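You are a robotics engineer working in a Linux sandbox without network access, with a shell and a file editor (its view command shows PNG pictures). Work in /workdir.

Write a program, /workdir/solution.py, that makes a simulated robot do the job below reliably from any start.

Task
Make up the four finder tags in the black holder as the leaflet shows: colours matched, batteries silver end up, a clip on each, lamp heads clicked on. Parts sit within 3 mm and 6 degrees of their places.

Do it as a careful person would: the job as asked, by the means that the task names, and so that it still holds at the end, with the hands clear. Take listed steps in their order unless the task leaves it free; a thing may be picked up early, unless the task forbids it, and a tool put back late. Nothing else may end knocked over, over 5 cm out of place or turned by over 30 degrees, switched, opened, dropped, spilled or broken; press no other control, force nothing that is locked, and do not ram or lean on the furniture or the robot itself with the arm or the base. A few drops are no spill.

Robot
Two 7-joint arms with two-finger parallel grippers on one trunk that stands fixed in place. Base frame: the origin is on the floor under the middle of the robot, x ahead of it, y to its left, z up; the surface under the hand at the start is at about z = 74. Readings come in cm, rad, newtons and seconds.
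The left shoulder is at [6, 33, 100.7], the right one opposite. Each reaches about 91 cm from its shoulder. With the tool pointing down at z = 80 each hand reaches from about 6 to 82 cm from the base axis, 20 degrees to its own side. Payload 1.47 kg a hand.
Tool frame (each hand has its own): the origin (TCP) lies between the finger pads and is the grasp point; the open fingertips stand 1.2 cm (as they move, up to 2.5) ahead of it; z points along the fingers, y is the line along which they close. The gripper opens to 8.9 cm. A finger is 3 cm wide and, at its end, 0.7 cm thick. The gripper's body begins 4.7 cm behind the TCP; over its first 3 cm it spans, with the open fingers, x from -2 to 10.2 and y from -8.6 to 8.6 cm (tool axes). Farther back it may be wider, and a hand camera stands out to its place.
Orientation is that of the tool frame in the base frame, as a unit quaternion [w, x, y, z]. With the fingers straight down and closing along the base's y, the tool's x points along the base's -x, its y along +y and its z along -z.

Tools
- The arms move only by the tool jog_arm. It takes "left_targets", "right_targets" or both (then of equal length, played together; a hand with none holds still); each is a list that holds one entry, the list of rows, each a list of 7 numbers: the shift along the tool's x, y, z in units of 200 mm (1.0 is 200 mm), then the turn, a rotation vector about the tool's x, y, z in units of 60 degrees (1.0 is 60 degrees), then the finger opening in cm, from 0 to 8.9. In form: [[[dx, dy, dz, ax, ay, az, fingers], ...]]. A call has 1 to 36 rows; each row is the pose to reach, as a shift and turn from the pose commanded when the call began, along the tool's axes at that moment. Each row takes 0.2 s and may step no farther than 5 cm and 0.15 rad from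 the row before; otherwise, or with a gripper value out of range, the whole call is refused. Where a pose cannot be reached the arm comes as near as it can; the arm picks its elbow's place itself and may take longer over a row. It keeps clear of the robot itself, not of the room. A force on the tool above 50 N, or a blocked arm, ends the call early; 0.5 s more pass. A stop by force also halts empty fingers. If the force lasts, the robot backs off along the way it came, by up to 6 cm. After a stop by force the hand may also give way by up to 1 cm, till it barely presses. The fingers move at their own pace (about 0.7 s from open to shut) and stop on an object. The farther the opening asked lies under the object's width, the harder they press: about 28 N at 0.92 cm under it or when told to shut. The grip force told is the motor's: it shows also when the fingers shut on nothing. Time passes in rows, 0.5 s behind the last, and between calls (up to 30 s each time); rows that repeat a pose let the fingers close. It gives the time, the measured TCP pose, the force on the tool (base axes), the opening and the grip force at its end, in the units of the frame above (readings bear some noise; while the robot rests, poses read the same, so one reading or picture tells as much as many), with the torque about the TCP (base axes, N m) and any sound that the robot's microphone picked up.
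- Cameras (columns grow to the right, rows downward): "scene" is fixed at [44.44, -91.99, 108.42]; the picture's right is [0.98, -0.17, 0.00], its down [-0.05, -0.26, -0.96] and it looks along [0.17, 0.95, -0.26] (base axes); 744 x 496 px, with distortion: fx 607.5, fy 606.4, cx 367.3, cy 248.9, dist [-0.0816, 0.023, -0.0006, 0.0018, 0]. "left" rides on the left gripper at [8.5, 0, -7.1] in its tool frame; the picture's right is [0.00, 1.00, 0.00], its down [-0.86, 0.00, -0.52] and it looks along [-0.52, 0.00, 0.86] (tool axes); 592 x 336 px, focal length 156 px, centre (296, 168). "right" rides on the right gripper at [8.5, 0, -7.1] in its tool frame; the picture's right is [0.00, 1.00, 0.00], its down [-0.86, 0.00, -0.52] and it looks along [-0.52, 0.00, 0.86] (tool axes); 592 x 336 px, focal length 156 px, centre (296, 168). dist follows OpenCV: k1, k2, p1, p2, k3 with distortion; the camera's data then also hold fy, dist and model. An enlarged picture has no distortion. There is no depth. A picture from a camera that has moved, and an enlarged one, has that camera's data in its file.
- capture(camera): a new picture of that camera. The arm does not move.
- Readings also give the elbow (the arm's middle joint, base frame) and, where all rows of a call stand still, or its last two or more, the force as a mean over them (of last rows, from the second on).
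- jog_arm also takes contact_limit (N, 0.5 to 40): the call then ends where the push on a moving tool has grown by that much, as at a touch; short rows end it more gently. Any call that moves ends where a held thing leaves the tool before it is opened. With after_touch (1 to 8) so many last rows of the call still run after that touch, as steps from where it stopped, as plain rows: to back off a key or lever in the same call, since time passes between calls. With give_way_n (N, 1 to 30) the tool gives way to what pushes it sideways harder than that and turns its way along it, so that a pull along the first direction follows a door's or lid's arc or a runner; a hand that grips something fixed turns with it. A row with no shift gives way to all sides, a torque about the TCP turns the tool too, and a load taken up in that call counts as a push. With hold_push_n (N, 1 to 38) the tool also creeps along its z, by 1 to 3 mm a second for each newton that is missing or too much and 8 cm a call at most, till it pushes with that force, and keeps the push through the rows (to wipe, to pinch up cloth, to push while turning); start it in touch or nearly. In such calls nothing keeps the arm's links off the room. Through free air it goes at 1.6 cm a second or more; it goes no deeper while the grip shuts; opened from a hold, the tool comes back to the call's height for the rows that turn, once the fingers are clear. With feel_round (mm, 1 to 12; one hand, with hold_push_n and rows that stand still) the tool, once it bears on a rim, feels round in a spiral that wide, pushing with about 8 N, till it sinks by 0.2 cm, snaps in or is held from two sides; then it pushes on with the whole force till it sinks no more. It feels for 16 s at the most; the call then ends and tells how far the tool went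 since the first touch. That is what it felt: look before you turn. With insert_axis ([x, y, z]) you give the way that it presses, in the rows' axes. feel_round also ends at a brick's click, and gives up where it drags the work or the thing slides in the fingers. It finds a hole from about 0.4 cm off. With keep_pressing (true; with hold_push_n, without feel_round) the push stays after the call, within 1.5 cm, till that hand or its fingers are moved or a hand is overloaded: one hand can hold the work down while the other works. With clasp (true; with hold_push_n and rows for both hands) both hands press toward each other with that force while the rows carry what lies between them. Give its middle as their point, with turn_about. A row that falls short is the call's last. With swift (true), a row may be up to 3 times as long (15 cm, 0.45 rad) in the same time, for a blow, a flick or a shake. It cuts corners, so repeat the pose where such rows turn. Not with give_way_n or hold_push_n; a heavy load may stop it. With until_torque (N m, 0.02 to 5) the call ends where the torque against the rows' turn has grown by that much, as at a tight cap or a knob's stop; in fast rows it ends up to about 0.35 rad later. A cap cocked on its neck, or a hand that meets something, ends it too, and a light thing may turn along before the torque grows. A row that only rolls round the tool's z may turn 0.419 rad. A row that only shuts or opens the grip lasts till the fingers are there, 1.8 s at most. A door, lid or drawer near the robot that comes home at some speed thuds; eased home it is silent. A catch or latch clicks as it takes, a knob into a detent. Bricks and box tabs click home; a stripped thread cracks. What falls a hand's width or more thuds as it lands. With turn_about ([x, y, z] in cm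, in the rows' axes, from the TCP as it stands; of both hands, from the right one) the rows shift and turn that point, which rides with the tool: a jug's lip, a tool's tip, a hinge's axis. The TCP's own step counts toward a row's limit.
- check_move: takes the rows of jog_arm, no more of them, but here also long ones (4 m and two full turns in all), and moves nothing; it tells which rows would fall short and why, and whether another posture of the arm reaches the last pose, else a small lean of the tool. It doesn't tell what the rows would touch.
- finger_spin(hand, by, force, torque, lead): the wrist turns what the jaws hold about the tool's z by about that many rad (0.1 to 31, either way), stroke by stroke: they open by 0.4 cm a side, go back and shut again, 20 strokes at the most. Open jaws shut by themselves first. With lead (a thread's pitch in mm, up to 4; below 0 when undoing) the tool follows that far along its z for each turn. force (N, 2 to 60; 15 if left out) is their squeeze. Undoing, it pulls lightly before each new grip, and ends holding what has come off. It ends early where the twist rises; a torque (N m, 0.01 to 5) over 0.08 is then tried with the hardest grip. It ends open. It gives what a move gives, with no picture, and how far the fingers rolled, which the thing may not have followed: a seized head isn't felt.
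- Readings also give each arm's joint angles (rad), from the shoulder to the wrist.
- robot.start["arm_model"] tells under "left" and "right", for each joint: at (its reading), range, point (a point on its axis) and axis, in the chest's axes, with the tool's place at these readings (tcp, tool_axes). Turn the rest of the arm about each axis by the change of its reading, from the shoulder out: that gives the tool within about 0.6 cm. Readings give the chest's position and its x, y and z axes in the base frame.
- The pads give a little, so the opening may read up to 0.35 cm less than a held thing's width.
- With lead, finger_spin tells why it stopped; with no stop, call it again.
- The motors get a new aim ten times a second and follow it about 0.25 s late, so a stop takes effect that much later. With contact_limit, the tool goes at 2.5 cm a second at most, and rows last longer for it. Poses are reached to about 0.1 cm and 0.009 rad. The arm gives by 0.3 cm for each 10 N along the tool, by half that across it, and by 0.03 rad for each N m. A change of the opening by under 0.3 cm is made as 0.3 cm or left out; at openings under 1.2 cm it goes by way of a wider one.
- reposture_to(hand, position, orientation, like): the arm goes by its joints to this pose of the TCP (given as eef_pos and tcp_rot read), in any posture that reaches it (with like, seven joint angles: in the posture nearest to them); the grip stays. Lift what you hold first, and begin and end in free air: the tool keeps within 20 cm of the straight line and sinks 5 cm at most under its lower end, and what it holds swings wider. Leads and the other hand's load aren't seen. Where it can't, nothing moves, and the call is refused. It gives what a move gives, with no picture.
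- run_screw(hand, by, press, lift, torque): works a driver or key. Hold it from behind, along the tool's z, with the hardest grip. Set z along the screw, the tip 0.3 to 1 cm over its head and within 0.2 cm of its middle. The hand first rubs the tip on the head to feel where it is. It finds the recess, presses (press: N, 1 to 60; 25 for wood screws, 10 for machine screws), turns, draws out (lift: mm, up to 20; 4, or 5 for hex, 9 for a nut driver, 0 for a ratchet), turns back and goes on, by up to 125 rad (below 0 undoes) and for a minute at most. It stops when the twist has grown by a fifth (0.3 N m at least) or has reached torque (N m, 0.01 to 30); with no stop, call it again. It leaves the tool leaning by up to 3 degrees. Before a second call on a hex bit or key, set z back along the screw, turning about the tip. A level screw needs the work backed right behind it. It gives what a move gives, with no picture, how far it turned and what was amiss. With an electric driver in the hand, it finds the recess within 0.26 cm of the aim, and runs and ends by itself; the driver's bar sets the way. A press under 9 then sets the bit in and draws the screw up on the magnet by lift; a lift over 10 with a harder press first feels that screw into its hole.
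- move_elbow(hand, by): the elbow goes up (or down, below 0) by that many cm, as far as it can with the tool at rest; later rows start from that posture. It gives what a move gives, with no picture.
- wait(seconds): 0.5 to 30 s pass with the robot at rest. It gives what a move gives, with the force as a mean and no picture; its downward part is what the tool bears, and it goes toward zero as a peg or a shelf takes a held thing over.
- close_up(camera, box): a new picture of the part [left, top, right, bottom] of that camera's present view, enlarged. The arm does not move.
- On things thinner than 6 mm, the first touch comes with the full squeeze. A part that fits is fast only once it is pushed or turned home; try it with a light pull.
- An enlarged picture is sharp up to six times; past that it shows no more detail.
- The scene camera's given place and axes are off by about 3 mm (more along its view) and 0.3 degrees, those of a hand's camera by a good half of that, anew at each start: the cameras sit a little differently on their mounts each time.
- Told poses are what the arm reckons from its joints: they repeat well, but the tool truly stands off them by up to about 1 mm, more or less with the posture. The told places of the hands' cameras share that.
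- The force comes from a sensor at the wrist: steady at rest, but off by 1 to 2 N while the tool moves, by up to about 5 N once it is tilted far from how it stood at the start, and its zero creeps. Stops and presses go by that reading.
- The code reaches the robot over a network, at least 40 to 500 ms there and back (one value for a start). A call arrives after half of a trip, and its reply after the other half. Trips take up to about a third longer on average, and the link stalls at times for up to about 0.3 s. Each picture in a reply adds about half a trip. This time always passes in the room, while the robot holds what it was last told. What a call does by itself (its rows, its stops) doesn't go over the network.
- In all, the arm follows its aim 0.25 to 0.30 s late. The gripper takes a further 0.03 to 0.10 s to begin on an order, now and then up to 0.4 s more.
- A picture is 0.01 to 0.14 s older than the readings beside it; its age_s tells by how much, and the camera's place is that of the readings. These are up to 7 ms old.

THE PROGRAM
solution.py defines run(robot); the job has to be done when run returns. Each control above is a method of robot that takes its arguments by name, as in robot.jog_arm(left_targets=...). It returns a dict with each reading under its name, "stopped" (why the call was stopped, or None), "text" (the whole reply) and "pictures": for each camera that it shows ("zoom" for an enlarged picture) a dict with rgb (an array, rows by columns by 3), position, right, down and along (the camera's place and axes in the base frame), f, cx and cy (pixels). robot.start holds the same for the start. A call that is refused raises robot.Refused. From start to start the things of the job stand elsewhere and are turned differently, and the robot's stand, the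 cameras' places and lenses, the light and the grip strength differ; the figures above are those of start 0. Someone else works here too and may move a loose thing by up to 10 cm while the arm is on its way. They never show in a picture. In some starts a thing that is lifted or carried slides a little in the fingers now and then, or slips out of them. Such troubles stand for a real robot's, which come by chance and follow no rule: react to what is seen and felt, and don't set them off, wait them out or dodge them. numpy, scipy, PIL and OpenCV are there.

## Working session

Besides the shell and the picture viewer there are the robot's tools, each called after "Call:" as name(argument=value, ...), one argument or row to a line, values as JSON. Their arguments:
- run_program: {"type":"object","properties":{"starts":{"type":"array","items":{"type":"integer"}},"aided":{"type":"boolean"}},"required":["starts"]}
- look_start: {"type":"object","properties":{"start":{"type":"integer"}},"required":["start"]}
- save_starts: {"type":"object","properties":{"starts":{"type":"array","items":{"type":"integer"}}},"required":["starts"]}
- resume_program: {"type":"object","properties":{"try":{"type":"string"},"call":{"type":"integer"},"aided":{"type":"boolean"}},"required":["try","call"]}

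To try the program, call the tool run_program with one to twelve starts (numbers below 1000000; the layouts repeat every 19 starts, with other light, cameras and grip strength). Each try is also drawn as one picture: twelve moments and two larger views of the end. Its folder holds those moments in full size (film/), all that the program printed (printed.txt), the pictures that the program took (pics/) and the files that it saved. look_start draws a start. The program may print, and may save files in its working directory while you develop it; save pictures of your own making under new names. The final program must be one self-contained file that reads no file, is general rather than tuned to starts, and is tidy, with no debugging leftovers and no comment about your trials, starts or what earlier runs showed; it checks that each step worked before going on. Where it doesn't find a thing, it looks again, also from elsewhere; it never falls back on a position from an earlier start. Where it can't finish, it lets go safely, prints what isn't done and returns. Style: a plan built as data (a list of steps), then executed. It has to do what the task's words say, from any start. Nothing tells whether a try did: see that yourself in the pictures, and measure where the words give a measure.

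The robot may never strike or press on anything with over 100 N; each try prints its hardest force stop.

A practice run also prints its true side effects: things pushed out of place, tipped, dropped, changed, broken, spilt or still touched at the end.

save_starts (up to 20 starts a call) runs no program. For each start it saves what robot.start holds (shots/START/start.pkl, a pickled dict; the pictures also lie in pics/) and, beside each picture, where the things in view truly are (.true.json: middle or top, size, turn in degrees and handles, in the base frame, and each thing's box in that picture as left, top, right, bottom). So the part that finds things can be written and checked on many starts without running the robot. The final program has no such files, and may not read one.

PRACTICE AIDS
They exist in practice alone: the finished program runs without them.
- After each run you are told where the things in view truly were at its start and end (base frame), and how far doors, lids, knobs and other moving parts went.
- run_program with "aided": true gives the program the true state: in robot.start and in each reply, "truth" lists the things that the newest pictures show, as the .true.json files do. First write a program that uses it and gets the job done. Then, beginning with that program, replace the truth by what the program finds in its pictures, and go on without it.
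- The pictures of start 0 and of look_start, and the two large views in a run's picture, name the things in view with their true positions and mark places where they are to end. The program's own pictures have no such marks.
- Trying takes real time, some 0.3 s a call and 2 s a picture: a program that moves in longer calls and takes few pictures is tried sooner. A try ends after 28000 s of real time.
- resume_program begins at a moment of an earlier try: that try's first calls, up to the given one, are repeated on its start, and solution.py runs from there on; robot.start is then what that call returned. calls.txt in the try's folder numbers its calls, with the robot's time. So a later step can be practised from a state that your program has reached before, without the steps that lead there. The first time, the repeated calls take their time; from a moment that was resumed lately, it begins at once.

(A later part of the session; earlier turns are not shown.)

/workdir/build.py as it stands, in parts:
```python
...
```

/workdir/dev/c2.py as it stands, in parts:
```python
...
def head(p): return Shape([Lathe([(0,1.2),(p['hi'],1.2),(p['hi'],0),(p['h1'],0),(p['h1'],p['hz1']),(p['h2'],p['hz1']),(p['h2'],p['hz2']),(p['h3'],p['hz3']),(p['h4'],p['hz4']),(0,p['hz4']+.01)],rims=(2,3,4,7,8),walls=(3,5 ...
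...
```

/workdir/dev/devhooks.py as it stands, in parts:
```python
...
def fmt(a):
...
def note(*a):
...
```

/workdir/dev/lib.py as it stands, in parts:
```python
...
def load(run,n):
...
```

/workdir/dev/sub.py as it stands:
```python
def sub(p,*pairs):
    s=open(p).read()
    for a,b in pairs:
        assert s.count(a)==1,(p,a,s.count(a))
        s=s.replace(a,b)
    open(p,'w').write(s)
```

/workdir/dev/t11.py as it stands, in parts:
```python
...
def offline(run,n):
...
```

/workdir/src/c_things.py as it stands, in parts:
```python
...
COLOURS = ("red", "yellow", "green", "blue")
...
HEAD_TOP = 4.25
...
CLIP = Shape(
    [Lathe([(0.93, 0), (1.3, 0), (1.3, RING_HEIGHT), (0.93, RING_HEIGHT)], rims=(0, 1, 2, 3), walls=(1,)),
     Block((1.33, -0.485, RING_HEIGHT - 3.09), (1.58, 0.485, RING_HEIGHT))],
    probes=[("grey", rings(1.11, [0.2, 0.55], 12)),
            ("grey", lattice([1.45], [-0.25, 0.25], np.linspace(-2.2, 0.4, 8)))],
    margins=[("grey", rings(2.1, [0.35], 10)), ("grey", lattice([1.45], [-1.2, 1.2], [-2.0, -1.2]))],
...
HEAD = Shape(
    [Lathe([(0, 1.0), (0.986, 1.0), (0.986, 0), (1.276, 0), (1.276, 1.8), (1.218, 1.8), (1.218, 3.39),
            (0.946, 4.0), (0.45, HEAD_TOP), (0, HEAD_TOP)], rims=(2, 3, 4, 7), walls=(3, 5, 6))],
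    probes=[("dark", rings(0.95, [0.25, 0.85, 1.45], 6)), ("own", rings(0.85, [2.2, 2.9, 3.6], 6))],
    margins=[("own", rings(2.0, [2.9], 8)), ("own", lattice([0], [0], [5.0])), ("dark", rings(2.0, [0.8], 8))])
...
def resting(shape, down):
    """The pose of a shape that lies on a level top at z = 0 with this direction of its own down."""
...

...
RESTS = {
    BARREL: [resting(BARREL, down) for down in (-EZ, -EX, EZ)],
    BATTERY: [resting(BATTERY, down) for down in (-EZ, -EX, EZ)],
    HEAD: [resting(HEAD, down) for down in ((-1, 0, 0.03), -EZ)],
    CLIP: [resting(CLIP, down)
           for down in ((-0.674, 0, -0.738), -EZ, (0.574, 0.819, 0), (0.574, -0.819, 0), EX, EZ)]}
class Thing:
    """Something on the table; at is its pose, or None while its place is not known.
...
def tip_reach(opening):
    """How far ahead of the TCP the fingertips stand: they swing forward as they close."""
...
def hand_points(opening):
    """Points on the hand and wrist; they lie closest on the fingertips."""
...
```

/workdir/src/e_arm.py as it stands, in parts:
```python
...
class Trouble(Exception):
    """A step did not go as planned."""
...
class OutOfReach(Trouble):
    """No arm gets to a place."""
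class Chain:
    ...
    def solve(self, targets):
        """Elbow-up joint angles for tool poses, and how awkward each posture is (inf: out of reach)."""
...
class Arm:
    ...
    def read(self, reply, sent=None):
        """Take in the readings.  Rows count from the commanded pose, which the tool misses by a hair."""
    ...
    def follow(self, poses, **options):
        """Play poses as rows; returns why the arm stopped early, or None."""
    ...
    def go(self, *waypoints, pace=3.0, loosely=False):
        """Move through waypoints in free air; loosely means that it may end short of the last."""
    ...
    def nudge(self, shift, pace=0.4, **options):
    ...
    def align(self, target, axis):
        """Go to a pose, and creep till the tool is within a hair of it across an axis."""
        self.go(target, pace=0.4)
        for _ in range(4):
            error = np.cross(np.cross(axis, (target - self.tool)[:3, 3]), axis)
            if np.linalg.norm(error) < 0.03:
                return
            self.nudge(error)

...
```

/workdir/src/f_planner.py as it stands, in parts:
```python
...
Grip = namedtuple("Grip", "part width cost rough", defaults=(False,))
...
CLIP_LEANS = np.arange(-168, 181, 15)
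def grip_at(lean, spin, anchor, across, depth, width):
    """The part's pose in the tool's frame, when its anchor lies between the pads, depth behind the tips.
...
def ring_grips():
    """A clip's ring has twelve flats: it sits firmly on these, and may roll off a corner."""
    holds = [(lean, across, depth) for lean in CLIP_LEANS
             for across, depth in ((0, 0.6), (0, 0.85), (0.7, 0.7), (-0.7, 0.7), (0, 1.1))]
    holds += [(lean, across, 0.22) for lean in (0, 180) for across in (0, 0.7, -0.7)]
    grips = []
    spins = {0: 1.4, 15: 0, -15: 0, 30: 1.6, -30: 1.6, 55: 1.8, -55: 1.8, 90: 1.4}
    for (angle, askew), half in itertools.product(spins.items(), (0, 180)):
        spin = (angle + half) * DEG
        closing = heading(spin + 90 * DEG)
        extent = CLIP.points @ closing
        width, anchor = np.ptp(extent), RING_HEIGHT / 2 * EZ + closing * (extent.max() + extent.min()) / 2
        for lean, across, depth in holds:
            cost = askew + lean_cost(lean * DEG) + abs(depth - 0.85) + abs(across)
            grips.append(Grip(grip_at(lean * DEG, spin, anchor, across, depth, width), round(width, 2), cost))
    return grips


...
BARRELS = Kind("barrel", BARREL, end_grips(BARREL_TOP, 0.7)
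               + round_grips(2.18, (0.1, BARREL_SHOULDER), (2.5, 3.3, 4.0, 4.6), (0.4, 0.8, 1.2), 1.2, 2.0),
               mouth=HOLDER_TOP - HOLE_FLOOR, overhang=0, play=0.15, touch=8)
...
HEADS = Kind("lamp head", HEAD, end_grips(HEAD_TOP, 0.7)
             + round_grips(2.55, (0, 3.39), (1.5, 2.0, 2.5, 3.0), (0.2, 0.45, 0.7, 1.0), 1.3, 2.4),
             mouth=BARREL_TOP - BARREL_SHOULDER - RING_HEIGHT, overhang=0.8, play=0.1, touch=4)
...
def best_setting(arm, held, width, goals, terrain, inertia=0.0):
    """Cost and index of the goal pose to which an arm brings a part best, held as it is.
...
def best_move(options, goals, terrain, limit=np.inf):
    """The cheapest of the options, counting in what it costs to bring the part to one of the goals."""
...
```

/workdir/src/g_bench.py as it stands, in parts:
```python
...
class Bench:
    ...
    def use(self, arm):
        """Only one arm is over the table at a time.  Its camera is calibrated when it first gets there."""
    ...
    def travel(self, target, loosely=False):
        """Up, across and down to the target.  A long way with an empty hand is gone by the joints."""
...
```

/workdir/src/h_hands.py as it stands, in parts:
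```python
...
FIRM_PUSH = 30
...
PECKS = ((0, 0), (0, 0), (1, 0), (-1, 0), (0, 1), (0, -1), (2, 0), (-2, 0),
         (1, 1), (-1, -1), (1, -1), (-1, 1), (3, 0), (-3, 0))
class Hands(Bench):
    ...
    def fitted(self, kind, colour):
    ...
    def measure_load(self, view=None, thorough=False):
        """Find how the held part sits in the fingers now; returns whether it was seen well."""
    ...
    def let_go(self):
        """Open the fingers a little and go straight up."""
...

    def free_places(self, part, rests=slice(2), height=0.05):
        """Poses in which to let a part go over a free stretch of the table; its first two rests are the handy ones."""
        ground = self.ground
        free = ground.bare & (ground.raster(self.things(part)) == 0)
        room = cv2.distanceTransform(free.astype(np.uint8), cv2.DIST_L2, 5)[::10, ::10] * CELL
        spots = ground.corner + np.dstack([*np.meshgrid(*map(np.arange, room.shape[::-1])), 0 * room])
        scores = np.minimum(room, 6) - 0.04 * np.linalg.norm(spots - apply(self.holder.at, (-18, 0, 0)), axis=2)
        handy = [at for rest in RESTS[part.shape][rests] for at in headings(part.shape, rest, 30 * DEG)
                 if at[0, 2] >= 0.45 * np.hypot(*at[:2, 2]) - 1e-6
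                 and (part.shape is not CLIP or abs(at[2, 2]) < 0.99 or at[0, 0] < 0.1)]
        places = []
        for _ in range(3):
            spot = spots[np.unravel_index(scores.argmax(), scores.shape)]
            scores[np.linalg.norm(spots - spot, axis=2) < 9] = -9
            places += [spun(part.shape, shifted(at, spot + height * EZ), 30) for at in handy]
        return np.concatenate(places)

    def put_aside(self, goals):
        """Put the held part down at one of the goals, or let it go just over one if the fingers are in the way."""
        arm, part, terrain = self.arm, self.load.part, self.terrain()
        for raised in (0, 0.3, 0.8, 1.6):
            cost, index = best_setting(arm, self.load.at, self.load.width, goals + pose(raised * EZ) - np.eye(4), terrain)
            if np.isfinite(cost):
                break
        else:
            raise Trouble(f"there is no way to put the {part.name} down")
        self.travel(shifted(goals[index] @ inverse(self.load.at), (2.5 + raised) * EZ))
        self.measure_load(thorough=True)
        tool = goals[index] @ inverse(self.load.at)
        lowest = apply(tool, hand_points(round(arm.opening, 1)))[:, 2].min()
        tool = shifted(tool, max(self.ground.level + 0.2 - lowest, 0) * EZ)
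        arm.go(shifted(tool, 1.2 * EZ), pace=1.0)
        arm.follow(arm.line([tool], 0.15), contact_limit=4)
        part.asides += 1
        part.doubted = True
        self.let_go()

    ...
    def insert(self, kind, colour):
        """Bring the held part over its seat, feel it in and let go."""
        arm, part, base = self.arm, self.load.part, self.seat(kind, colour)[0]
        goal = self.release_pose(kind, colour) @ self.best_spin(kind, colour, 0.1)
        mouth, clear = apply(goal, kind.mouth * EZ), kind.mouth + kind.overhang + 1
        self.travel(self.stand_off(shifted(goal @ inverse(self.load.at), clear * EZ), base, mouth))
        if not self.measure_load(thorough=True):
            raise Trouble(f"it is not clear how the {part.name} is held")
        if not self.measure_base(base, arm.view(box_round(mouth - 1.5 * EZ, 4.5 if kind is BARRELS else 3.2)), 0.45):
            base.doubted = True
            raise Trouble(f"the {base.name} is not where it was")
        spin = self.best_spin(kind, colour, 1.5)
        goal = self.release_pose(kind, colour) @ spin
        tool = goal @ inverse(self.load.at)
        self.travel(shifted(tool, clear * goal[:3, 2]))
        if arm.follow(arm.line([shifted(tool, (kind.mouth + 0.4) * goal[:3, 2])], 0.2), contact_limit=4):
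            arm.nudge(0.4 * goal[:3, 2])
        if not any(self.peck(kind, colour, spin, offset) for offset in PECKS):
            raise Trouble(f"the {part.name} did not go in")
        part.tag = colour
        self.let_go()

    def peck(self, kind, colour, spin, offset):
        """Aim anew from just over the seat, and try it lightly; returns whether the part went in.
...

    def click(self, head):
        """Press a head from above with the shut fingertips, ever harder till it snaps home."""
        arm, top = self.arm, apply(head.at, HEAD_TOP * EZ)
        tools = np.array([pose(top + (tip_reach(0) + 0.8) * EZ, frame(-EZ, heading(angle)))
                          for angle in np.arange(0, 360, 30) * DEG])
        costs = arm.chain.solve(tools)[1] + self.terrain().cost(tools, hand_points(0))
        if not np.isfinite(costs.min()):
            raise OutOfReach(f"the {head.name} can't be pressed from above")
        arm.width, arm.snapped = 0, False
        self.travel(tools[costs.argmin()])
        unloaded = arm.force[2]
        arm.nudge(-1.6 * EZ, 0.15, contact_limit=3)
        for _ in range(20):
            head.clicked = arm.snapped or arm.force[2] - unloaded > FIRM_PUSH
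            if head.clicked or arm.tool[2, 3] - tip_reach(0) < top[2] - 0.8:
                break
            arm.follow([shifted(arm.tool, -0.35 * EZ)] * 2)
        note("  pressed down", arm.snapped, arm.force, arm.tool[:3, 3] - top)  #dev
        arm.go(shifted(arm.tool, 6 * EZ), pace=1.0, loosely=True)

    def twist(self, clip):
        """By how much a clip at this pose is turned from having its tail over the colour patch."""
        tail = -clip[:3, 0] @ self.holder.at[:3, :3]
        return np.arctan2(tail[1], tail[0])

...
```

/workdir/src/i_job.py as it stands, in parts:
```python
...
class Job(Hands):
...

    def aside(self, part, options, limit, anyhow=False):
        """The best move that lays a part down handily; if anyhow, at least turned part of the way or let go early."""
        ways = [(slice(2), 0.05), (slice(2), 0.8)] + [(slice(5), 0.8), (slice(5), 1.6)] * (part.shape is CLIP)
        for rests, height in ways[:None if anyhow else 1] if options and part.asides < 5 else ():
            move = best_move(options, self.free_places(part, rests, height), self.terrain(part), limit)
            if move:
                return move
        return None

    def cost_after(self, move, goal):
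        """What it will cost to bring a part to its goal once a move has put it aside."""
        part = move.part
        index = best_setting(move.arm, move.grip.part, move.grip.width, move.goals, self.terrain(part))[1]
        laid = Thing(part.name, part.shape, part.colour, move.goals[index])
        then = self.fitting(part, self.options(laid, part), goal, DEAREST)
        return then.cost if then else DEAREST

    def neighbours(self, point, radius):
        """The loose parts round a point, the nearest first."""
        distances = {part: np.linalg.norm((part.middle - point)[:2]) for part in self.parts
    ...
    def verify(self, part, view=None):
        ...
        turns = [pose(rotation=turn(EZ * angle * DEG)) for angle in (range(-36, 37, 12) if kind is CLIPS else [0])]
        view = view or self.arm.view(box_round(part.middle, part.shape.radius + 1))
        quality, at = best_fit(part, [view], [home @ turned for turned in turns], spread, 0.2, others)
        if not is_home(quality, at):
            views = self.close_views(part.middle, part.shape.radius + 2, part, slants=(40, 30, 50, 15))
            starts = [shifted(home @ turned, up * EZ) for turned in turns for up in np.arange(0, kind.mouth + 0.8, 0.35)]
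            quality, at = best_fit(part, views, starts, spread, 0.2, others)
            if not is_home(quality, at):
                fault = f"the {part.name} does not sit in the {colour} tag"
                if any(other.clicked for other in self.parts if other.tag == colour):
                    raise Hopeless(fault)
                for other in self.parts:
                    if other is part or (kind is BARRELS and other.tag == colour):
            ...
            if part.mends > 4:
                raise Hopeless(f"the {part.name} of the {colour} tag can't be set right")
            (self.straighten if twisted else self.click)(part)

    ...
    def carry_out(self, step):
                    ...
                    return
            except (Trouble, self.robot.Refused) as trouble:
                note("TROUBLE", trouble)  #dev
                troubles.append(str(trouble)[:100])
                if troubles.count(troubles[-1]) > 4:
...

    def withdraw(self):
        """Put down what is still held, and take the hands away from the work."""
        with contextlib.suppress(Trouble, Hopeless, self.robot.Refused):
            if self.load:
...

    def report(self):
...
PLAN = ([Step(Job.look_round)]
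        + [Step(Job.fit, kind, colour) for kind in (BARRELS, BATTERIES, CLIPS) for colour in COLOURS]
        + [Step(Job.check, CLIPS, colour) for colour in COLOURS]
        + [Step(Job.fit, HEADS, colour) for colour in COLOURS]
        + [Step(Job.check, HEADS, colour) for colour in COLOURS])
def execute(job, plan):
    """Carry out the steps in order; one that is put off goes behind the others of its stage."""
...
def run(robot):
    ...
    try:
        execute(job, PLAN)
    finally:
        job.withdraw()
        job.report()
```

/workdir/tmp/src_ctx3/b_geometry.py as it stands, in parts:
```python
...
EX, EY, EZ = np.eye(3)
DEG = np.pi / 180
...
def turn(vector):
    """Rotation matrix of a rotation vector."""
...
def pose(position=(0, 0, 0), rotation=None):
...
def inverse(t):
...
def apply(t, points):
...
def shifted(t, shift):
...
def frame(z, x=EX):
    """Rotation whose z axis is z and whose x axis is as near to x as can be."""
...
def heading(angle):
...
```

View /workdir/tmp/show.png

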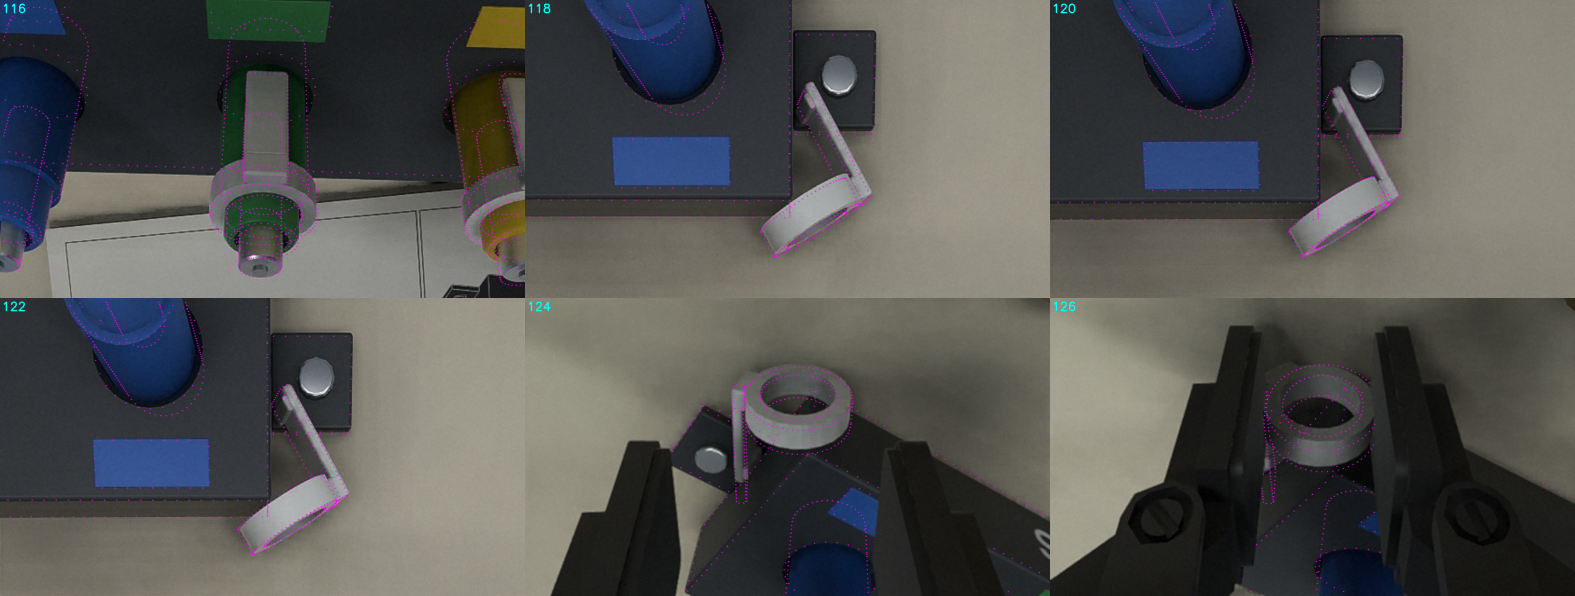

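```bash
cd /workdir; cat > tmp/a.py <<'E'
import pickle,glob,sys
for run in ['017_start17','017_start18','016_start9','016_start11']:
    fs=sorted(glob.glob('runs/%s/v*.pkl'%run)); seq={}
    for f in fs[-75:]:
        d=pickle.load(open(f,'rb'))
        for t in d['truth'] or ():
            if 'head' in t['name'] and t['centre'][2]>81.5 and t['centre'][2]<83:
                s=seq.setdefault(t['name'],[]); z=t['centre'][2]
                if not s or s[-1][1]!=z: s.append((f[-7:-4],z))
    print(run)
    for k,v in seq.items(): print('  ',k,v)
print([t for t in d['truth'] if 'head' in t['name']][0])
E
python tmp/a.py; ls runs/017_start17 | grep -v '^v[0-9]'; cat runs/017_start17/printed.txt; grep -n '#547' runs/017_start17/log.txt | cut -c100-; grep -n '#546' runs/017_start17/log.txt | cut -c100-;
```

```text
017_start17
   lamp head [('160', 82.6), ('161', 82.5), ('172', 82.6), ('173', 82.5), ('188', 82.6), ('188', 82.5), ('189', 82.6), ('189', 82.5), ('190', 82.6), ('190', 82.5), ('191', 82.6), ('191', 82.5), ('192', 82.6), ('192', 82.5), ('193', 82.6), ('193', 82.5), ('194', 82.6), ('194', 82.5), ('195', 82.6), ('195', 82.5), ('196', 82.6), ('196', 82.5), ('197', 82.6), ('197', 82.5), ('198', 82.6), ('198', 82.5), ('199', 82.6), ('199', 82.5), ('200', 82.6), ('200', 82.5), ('201', 82.6), ('201', 82.5), ('202', 82.6), ('202', 82.5), ('203', 82.6), ('203', 82.5), ('204', 82.6), ('204', 82.5), ('204', 82.6), ('205', 82.5), ('205', 82.6), ('205', 82.5), ('205', 82.6), ('206', 82.5), ('206', 82.6), ('206', 82.5), ('206', 82.6), ('207', 82.5), ('207', 82.6), ('207', 82.5), ('207', 82.6), ('208', 82.5), ('208', 82.6), ('208', 82.5), ('208', 82.6), ('209', 82.5), ('209', 82.6), ('209', 82.5), ('209', 82.6)]
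017_start18
   lamp head [('143', 82.6), ('144', 82.5), ('152', 82.6), ('153', 82.5), ('153', 82.6), ('154', 82.5), ('154', 82.6), ('155', 82.5), ('155', 82.6), ('156', 82.5), ('156', 82.6), ('157', 82.5), ('157', 82.6), ('158', 82.5), ('158', 82.6), ('159', 82.5), ('159', 82.6), ('160', 82.5), ('160', 82.6), ('161', 82.5), ('161', 82.6), ('162', 82.5), ('162', 82.6), ('163', 82.5), ('163', 82.6), ('164', 82.5), ('164', 82.6), ('165', 82.5), ('165', 82.6), ('166', 82.5), ('166', 82.6), ('167', 82.5), ('167', 82.6), ('167', 82.5), ('168', 82.6), ('168', 82.5), ('169', 82.6), ('169', 82.5), ('170', 82.6), ('170', 82.5), ('171', 82.6), ('171', 82.5), ('172', 82.6), ('172', 82.5), ('173', 82.6), ('173', 82.5), ('174', 82.6), ('174', 82.5), ('175', 82.6), ('175', 82.5), ('175', 82.6), ('176', 82.5), ('176', 82.6), ('176', 82.5), ('177', 82.6), ('177', 82.5), ('178', 82.6), ('178', 82.5), ('179', 82.6), ('179', 82.5), ('180', 82.6), ('180', 82.5)]
016_start9
   lamp head [('156', 82.6), ('157', 82.5), ('173', 82.6), ('174', 82.5)]
016_start11
   lamp head [('145', 82.5)]
{'name': 'lamp head', 'centre': [57.2, 5.3, 82.5], 'size': [2.6, 2.6, 4.2], 'yaw': 150.0, 'tilt': 0, 'foot_top_z': [80.3, 84.6]}
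calls.txt
film
film.png
ground.npz
log.txt
pics
printed.txt
solution.py
start.pkl
the green lamp head has been moved; trying again
All four tags are made up.
 -0.1, 0.6] q [0.43, 0.39, -0.02, 1.82, 0.02, 0.94, -0.12] stopped in row 8 (right hand): the force on the tool changed by as much as was asked; the commanded pose now lies on the row's line, as far along as the tool got heard: snap | stopped in row 8 (right hand): the force on the tool changed by as much as was asked; the commanded pose now lies on the row's line, as far along as the tool got
0.38, -0.02, 1.81, 0.02, 0.96, -0.12]  
```

```bash
cd /workdir; sed -n '505,516p' runs/017_start20/calls.txt | cut -c1-250; awk '/v173|view 172/{f=1} f' runs/017_start20/log.txt | sed 's/ q \[[^]]*\]//' | grep -n 'start error\|short\|^load\|^base' | head -32 | cut -c1-170
```

```text
505 791.1 s jog_arm
506 793.7 s jog_arm
507 794.9 s jog_arm
508 795.0 s close_up
509 796.3 s jog_arm
510 797.2 s jog_arm
511 798.0 s jog_arm
512 798.8 s jog_arm
513 799.7 s jog_arm
514 803.4 s jog_arm
515 804.6 s jog_arm
516 806.5 s jog_arm
2:load red lamp head 0.673 123.051 [-0.006 -0.001 -0.003] [0.007 -0.121 0.065] true-est(tool) [0.065 0.016 -0.053] tilt 0 vs 0.1
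3:base red barrel 0.997 6.780 [0.002 -0.005 0.000] [-0.048 0.297]
9:  start error (0, 0) [-0.100 0.042 1.139] 0.105
11:  short [-0.013 -0.030 0.549]
14:load red lamp head 0.632 129.210 [-0.018 0.009 0.034] [-0.024 0.212 -0.215] true-est(tool) [0.135 0.053 -0.044] tilt 0 vs 0.4
15:base red barrel 0.998 7.097 [-0.000 0.001 -0.000] [-0.042 0.277]
21:  start error (0, 0) [-0.012 -0.047 0.986] 0.268
23:  short [0.016 -0.058 0.547]
26:load red lamp head 0.664 129.358 [-0.043 0.003 0.092] [-0.019 0.971 -0.113] true-est(tool) [0.098 0.027 -0.186] tilt 1 vs 0.6
27:base red barrel 0.976 7.548 [0.005 -0.018 0.000] [0.015 0.091]
29:  start error (1, 0) [-0.007 0.005 0.961] 0.116
31:  short [0.070 -0.019 0.472]
34:load red lamp head 0.656 129.354 [-0.011 0.002 0.012] [-0.008 0.009 -0.065] true-est(tool) [0.177 0.020 -0.205] tilt 1 vs 0.3
35:base red barrel 0.982 6.692 [0.004 -0.012 0.000] [-0.007 0.159]
41:  start error (-1, 0) [-0.042 -0.090 1.008] 0.175
43:  short [0.021 -0.073 0.498]
46:load red lamp head 0.644 127.945 [0.003 0.005 0.000] [-0.032 0.150 -0.275] true-est(tool) [0.147 0.022 -0.178] tilt 1 vs 0.4
47:base red barrel 0.989 7.051 [-0.001 0.003 -0.000] [0.015 0.094]
50:  start error (0, 1) [0.023 0.018 0.945] 0.294
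52:  short [0.060 0.002 0.496]
55:load red lamp head 0.649 130.903 [-0.002 -0.003 0.004] [0.015 -0.008 0.138] true-est(tool) [0.126 -0.027 -0.208] tilt 2 vs 0.3
56:base red barrel 0.928 6.325 [0.138 0.009 0.000] [0.005 0.106]
62:  start error (0, -1) [-0.059 0.015 0.991] 0.555
64:  short [0.032 -0.001 0.492]
67:load red lamp head 0.652 128.328 [-0.004 0.003 0.001] [-0.020 -0.009 -0.180] true-est(tool) [0.224 0.005 -0.143] tilt 2 vs 0.6
68:base red barrel 0.892 7.305 [0.009 -0.029 0.000] [0.018 0.078]
74:  start error (2, 0) [0.003 -0.069 1.008] 0.436
76:  short [0.095 -0.085 -0.052]
```

```bash
cd /workdir; cat > tmp/a.py <<'E'
import glob,re,numpy as np
R=[]
for f in sorted(glob.glob('runs/01[4-7]_*/log.txt')):
    kind=None; n=0
    L=open(f).read().split('\n')
    for i,l in enumerate(L):
        if l.startswith('MOVE'): kind=next(k for k in('barrel','battery','clip','head') if k in l)
        if l.startswith('  start error'):
            x=[float(v) for v in re.findall(r'-?\d+\.\d+',l)]
            n=0
            while re.match(r'   #\d+ jog . 1 ',L[i-1-n]): n+=1
            s=[float(v) for v in re.findall(r'-?\d+\.\d+',next(q for q in L[i:] if q.startswith('  short')))]
            R.append((kind,n,np.hypot(*x[:2]),np.hypot(*s[:2]),s[2],'(0, 0)' in l))
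for k in('barrel','battery','clip','head'):
    r=[x for x in R if x[0]==k]
    print(k,len(r),'steps',np.bincount([x[1] for x in r]),'start err pct',np.round(np.percentile([x[2] for x in r],[50,75,90,100]),3),'end',np.round(np.percentile([x[3] for x in r],[50,75,90,100]),3),'first ok',np.mean([x[4]<.45 for x in r if x[5]]).round(2))
    for lo,hi in((0,.03),(.03,.07),(.07,1)):
        q=[x[4]<.45 for x in r if x[5] and lo<=x[2]<hi]; print('    ',lo,hi,len(q),np.mean(q).round(2) if q else '')
E
python tmp/a.py
```

```text
barrel 44 steps [14  3  2  0 25] start err pct [0.032 0.06  0.093 0.112] end [0.071 0.092 0.11  0.135] first ok 0.8
     0 0.03 18 0.83
     0.03 0.07 15 0.73
     0.07 1 8 0.88
battery 44 steps [11  2  0  2 29] start err pct [0.035 0.058 0.103 0.128] end [0.048 0.074 0.091 0.139] first ok 0.83
     0 0.03 16 0.88
     0.03 0.07 17 0.88
     0.07 1 8 0.62
clip 44 steps [10  2  2  1 29] start err pct [0.048 0.076 0.09  0.126] end [0.052 0.077 0.091 0.119] first ok 0.67
     0 0.03 14 0.79
     0.03 0.07 11 0.64
     0.07 1 14 0.57
head 28 steps [ 8  2  0  1 17] start err pct [0.042 0.063 0.105 0.132] end [0.06  0.08  0.11  0.142] first ok 0.59
     0 0.03 10 0.6
     0.03 0.07 7 0.71
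     0.07 1 5 0.4
```

```bash
cd /workdir; cp -r src tmp/src_ctx4; cat > tmp/p.py <<'E'
exec(open('dev/sub.py').read())
sub('src/e_arm.py',
("""        for _ in range(4):
            error = np.cross(np.cross(axis, (target - self.tool)[:3, 3]), axis)
            if np.linalg.norm(error) < 0.03:
""","""        for hair in (0.03, 0.04, 0.05, 0.06, 0.07):
            error = np.cross(np.cross(axis, (target - self.tool)[:3, 3]), axis)
            if np.linalg.norm(error) < hair:
"""))
sub('src/f_planner.py',
("""    holds += [(lean, across, 0.22) for lean in (0, 180) for across in (0, 0.7, -0.7)]
""","""    holds += [(lean, across, 0.22) for lean in (0, 180) for across in (0, 0.7, -0.7)]
    holds += [(lean, across, 0.6) for lean in CLIP_LEANS if 60 < abs(lean) < 120 for across in (1.05, -1.05)]
"""),
("""            grips.append(Grip(grip_at(lean * DEG, spin, anchor, across, depth, width), round(width, 2), cost))
""","""            part = grip_at(lean * DEG, spin, anchor, across, depth, width)
            grips.append(Grip(part, round(width, 2), cost, rough=abs(across) > 1))
"""))
sub('src/h_hands.py',
('''    def free_places(self, part, rests=slice(2), height=0.05):
        """Poses in which to let a part go over a free stretch of the table; its first two rests are the handy ones."""
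''','''    def free_places(self, part, rests=None, height=0.05):
        """Poses in which to let a part go over a free stretch of the table; its first two rests are the handy ones."""
'''),
("for rest in RESTS[part.shape][rests] for at in","for rest in rests or RESTS[part.shape][:2] for at in"),
('''        """Put the held part down at one of the goals, or let it go just over one if the fingers are in the way."""
        arm, part, terrain = self.arm, self.load.part, self.terrain()
        for raised in (0, 0.3, 0.8, 1.6):
            cost, index = best_setting(arm, self.load.at, self.load.width, goals + pose(raised * EZ) - np.eye(4), terrain)
            if np.isfinite(cost):
                break
        else:
            raise Trouble(f"there is no way to put the {part.name} down")
        self.travel(shifted(goals[index] @ inverse(self.load.at), (2.5 + raised) * EZ))
        self.measure_load(thorough=True)
        tool = goals[index] @ inverse(self.load.at)
''','''        """Put the held part down at one of the goals, or else just as it hangs from the hand.

        It is let go a little above the table if the fingers are in the way.
        """
        arm, (part, at, width), terrain = self.arm, self.load, self.terrain()
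        hanging = self.free_places(part, [resting(part.shape, at[2, :3])])
        for places, raised in itertools.product((goals, hanging), (0, 0.3, 0.8, 1.6)):
            cost, index = best_setting(arm, at, width, places + pose(raised * EZ) - np.eye(4), terrain)
            if np.isfinite(cost):
                break
        else:
            raise Trouble(f"there is no way to put the {part.name} down")
        self.travel(shifted(places[index] @ inverse(at), (2.5 + raised) * EZ))
        self.measure_load(thorough=True)
        tool = places[index] @ inverse(self.load.at)
'''),
("""        if not any(self.peck(kind, colour, spin, offset) for offset in PECKS):
            raise Trouble(f"the {part.name} did not go in")
        part.tag = colour
        self.let_go()
""","""        arm.snapped = False
        if not any(self.peck(kind, colour, spin, offset) for offset in PECKS):
            raise Trouble(f"the {part.name} did not go in")
        part.tag = colour
        self.let_go()
        part.clicked = kind is HEADS and arm.snapped
"""))
s=open('src/h_hands.py').read()
a=s.index("    def click(self, head):"); b=s.index("    def twist(self")
s=s[:a]+'''    def press_pose(self, head):
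        """An arm, and the tool pose at which its shut fingertips touch the top of a head."""
        top, tools, costs = apply(head.at, HEAD_TOP * EZ), [], []
        for angle, lean in itertools.product(np.arange(0, 360, 30) * DEG, np.array([0, 12, -12, 24, -24, 36]) * DEG):
            rotation = frame(-EZ, heading(angle)) @ turn(EY * lean)
            lower_edge = -np.sign(round(rotation[2, 0], 3))
            tools.append(pose(top - rotation @ (lower_edge, 0, tip_reach(0)), rotation))
            costs.append(8 * abs(lean))
        tools = np.array(tools)
        raised = tools + pose(EZ) - np.eye(4)
        costs += self.terrain().cost(raised, hand_points(0))
        totals = np.array([costs + arm.chain.solve(raised)[1] + 1.5 * (arm is not self.arm) for arm in self.arms])
        side, best = np.unravel_index(totals.argmin(), totals.shape)
        if not np.isfinite(totals[side, best]):
            raise OutOfReach(f"the {head.name} can't be pressed from above")
        return self.arms[side], tools[best]

    def click(self, head):
        """Press a head from above with the shut fingertips, ever harder till it snaps home."""
        arm, touching = self.press_pose(head)
        self.use(arm)
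        arm.width, arm.snapped = 0, False
        self.travel(shifted(touching, EZ))
        unloaded = arm.force[2]
        arm.nudge(-1.8 * EZ, 0.15, contact_limit=3)
        for _ in range(20):
            head.clicked = arm.snapped or arm.force[2] - unloaded > FIRM_PUSH
            height = arm.tool[2, 3] - touching[2, 3]
            if head.clicked or height < -0.8:
                break
            arm.follow([shifted(touching, (height - 0.35) * EZ)] * 2)
        note("  pressed down", arm.snapped, arm.force, (arm.tool - touching)[:3, 3], touching)  #dev
        arm.go(shifted(arm.tool, 6 * EZ), pace=1.0, loosely=True)

'''+s[b:]
open('src/h_hands.py','w').write(s)
s=open('src/i_job.py').read()
a=s.index("    def aside(self"); b=s.index("    def cost_after")
s=s[:a]+'''    def aside(self, part, options, limit, anyhow=False):
        """The best move that lays a part down handily.

        If anyhow, it may also be let go early, turned only part of the way, or just taken to where there is room.
        """
        if not options or part.asides > 4:
            return None
        ways = [(None, 0.05, 0)]
        if anyhow:
            ways += [(None, 0.8, 3), ([resting(part.shape, -part.at[2, :3])], 0.05, 4 + 3 * part.asides)]
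            ways += [(RESTS[CLIP][:5], height, 4 + 3 * height) for height in (0.8, 1.6) if part.shape is CLIP]
        best = None
        for rests, height, extra in ways:
            move = best_move(options, self.free_places(part, rests, height), self.terrain(part), limit - extra)
            if move:
                best, limit = move, move.cost + extra
        return best

'''+s[b:]
s=s.replace('''f"the {part.name} of the {colour} tag can't be set right"''','''f"the {kind.name} of the {colour} tag can't be set right"''')
s=s.replace('''f"the {part.name} does not sit in the {colour} tag"''','''f"the {kind.name} does not sit in the {colour} tag"''')
open('src/i_job.py','w').write(s)
E
python tmp/p.py; sed -i 's/>\.17/>.35/' dev/brief.py; export OMP_NUM_THREADS=1; (python dev/t16.py 017_start29:116 017_start29:118 017_start29:120 017_start29:122 > tmp/o1.txt 2>&1 &  python dev/t16.py 017_start20:22 017_start17:20 > tmp/o2.txt 2>&1; wait); cat tmp/o1.txt tmp/o2.txt
cat > tmp/a.py <<'E'
exec(open('/workdir/dev/t11.py').read())
j=offline('017_start20',180)
for c in COLOURS:
  for dx in (0,4):
    h=Thing('h',HEAD,c,at=shifted(j.fitted(BARRELS,c).at,(dx,0,5.7))); a,t=j.press_pose(h); print(c,dx,a.side,fmt(t))
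E
python tmp/a.py
```

```text
017_start29:116 clip ASIDE clip b r 14.3 a-93 t11 rough | ASIDE clip b r 4.0 a180 t3 rough | b r 7.2 a57 t33 7s
017_start29:116 lamp r r 3.6 a80 t11 | g l 4.2 a80 t11 | y r 5.7 a59 t31 | b r 5.4 a80 t11 8s
017_start29:118 clip ASIDE clip b r 14.3 a-93 t11 rough | ASIDE clip b r 4.0 a180 t3 rough | b r 7.2 a57 t33 6s
017_start29:118 lamp r r 3.6 a80 t11 | g l 4.2 a80 t11 | y r 5.7 a59 t31 | b r 5.4 a80 t11 8s
017_start29:120 clip ASIDE clip b r 11.0 a-93 t19 rough | b r 4.4 a57 t33 4s
017_start29:120 lamp r r 3.6 a80 t11 | g l 4.2 a80 t11 | y r 5.7 a59 t31 | b r 5.4 a80 t11 9s
017_start29:122 clip ASIDE clip b r 11.0 a-93 t19 rough | b r 4.4 a57 t33 4s
017_start29:122 lamp r r 3.6 a80 t11 | g l 4.2 a80 t11 | y r 5.7 a59 t31 | b r 5.4 a80 t11 8s
017_start20:22 clip ASIDE clip g r 6.3 a102 t8 | ASIDE clip g r 6.7 a180 t29 rough | ASIDE clip g r 3.9 a102 t8 | ASIDE clip g l 4.4 a57 t33 | ASIDE clip b l 4.4 a57 t32 | b r 4.5 a26 t15 31s
017_start20:22 lamp r r 3.8 a80 t11 | y r 4.2 a80 t11 | g r 4.1 a70 t22 | ASIDE blue lamp head b l 2.6 a90 t1 | b l 3.6 a80 t11 9s
017_start17:20 clip y r 5.6 a57 t12 | ASIDE clip g r 6.1 a-33 t9 | ASIDE clip b l 4.1 a180 t4 rough | b r 8.5 a-33 t56 12s
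017_start17:20 lamp r r 4.0 a80 t11 | g r 4.1 a59 t31 | ASIDE yellow lamp head y r 3.1 a90 t2 | y r 4.0 a59 t31 | ASIDE blue lamp head b r 2.6 a90 t1 | b r 3.9 a59 t31 10s
red 0 left [72.46 5.087 87.18]z[0.180 -0.104 -0.978]x[0.847 -0.489 0.208]
red 4 left [75.99 5.360 87.23]z[0.352 -0.203 -0.914]x[0.791 -0.457 0.407]
yellow 0 left [72.40 -1.050 87.20]z[0.180 -0.104 -0.978]x[0.847 -0.489 0.208]
yellow 4 left [75.92 -0.777 87.24]z[0.352 -0.203 -0.914]x[0.791 -0.457 0.407]
green 0 right [72.48 -6.782 87.20]z[0.180 0.104 -0.978]x[0.847 0.489 0.208]
green 4 right [76.48 -6.782 87.20]z[0.180 0.104 -0.978]x[0.847 0.489 0.208]
blue 0 right [72.06 -13.22 87.02]z[0.000 0.000 -1.000]x[0.866 0.500 0.000]
blue 4 right [76.47 -12.98 87.17]z[0.180 0.104 -0.978]x[0.847 0.489 0.208]
```

```bash
cd /workdir; cat > tmp/p.py <<'E'
exec(open('dev/sub.py').read())
sub('src/i_job.py',
("0.05, 4 + 3 * part.asides)]","0.05, 6 + 3 * part.asides)]"),
("""            except (Trouble, self.robot.Refused) as trouble:
                note("TROUBLE", trouble)  #dev
""","""            except (Later, Hopeless):
                raise
            except Exception as trouble:
                note("TROUBLE", trouble, "" if isinstance(trouble, Trouble) else "BUG " + traceback.format_exc())  #dev
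"""),
("with contextlib.suppress(Trouble, Hopeless, self.robot.Refused):","with contextlib.suppress(Exception):"),
("""    try:
        execute(job, PLAN)
    finally:
        job.withdraw()
        job.report()
""","""    try:
        execute(job, PLAN)
    finally:
        job.withdraw()
        job.report()
"""))
E
python tmp/p.py; python build.py dev
```

```text
dev 2306 lines
```

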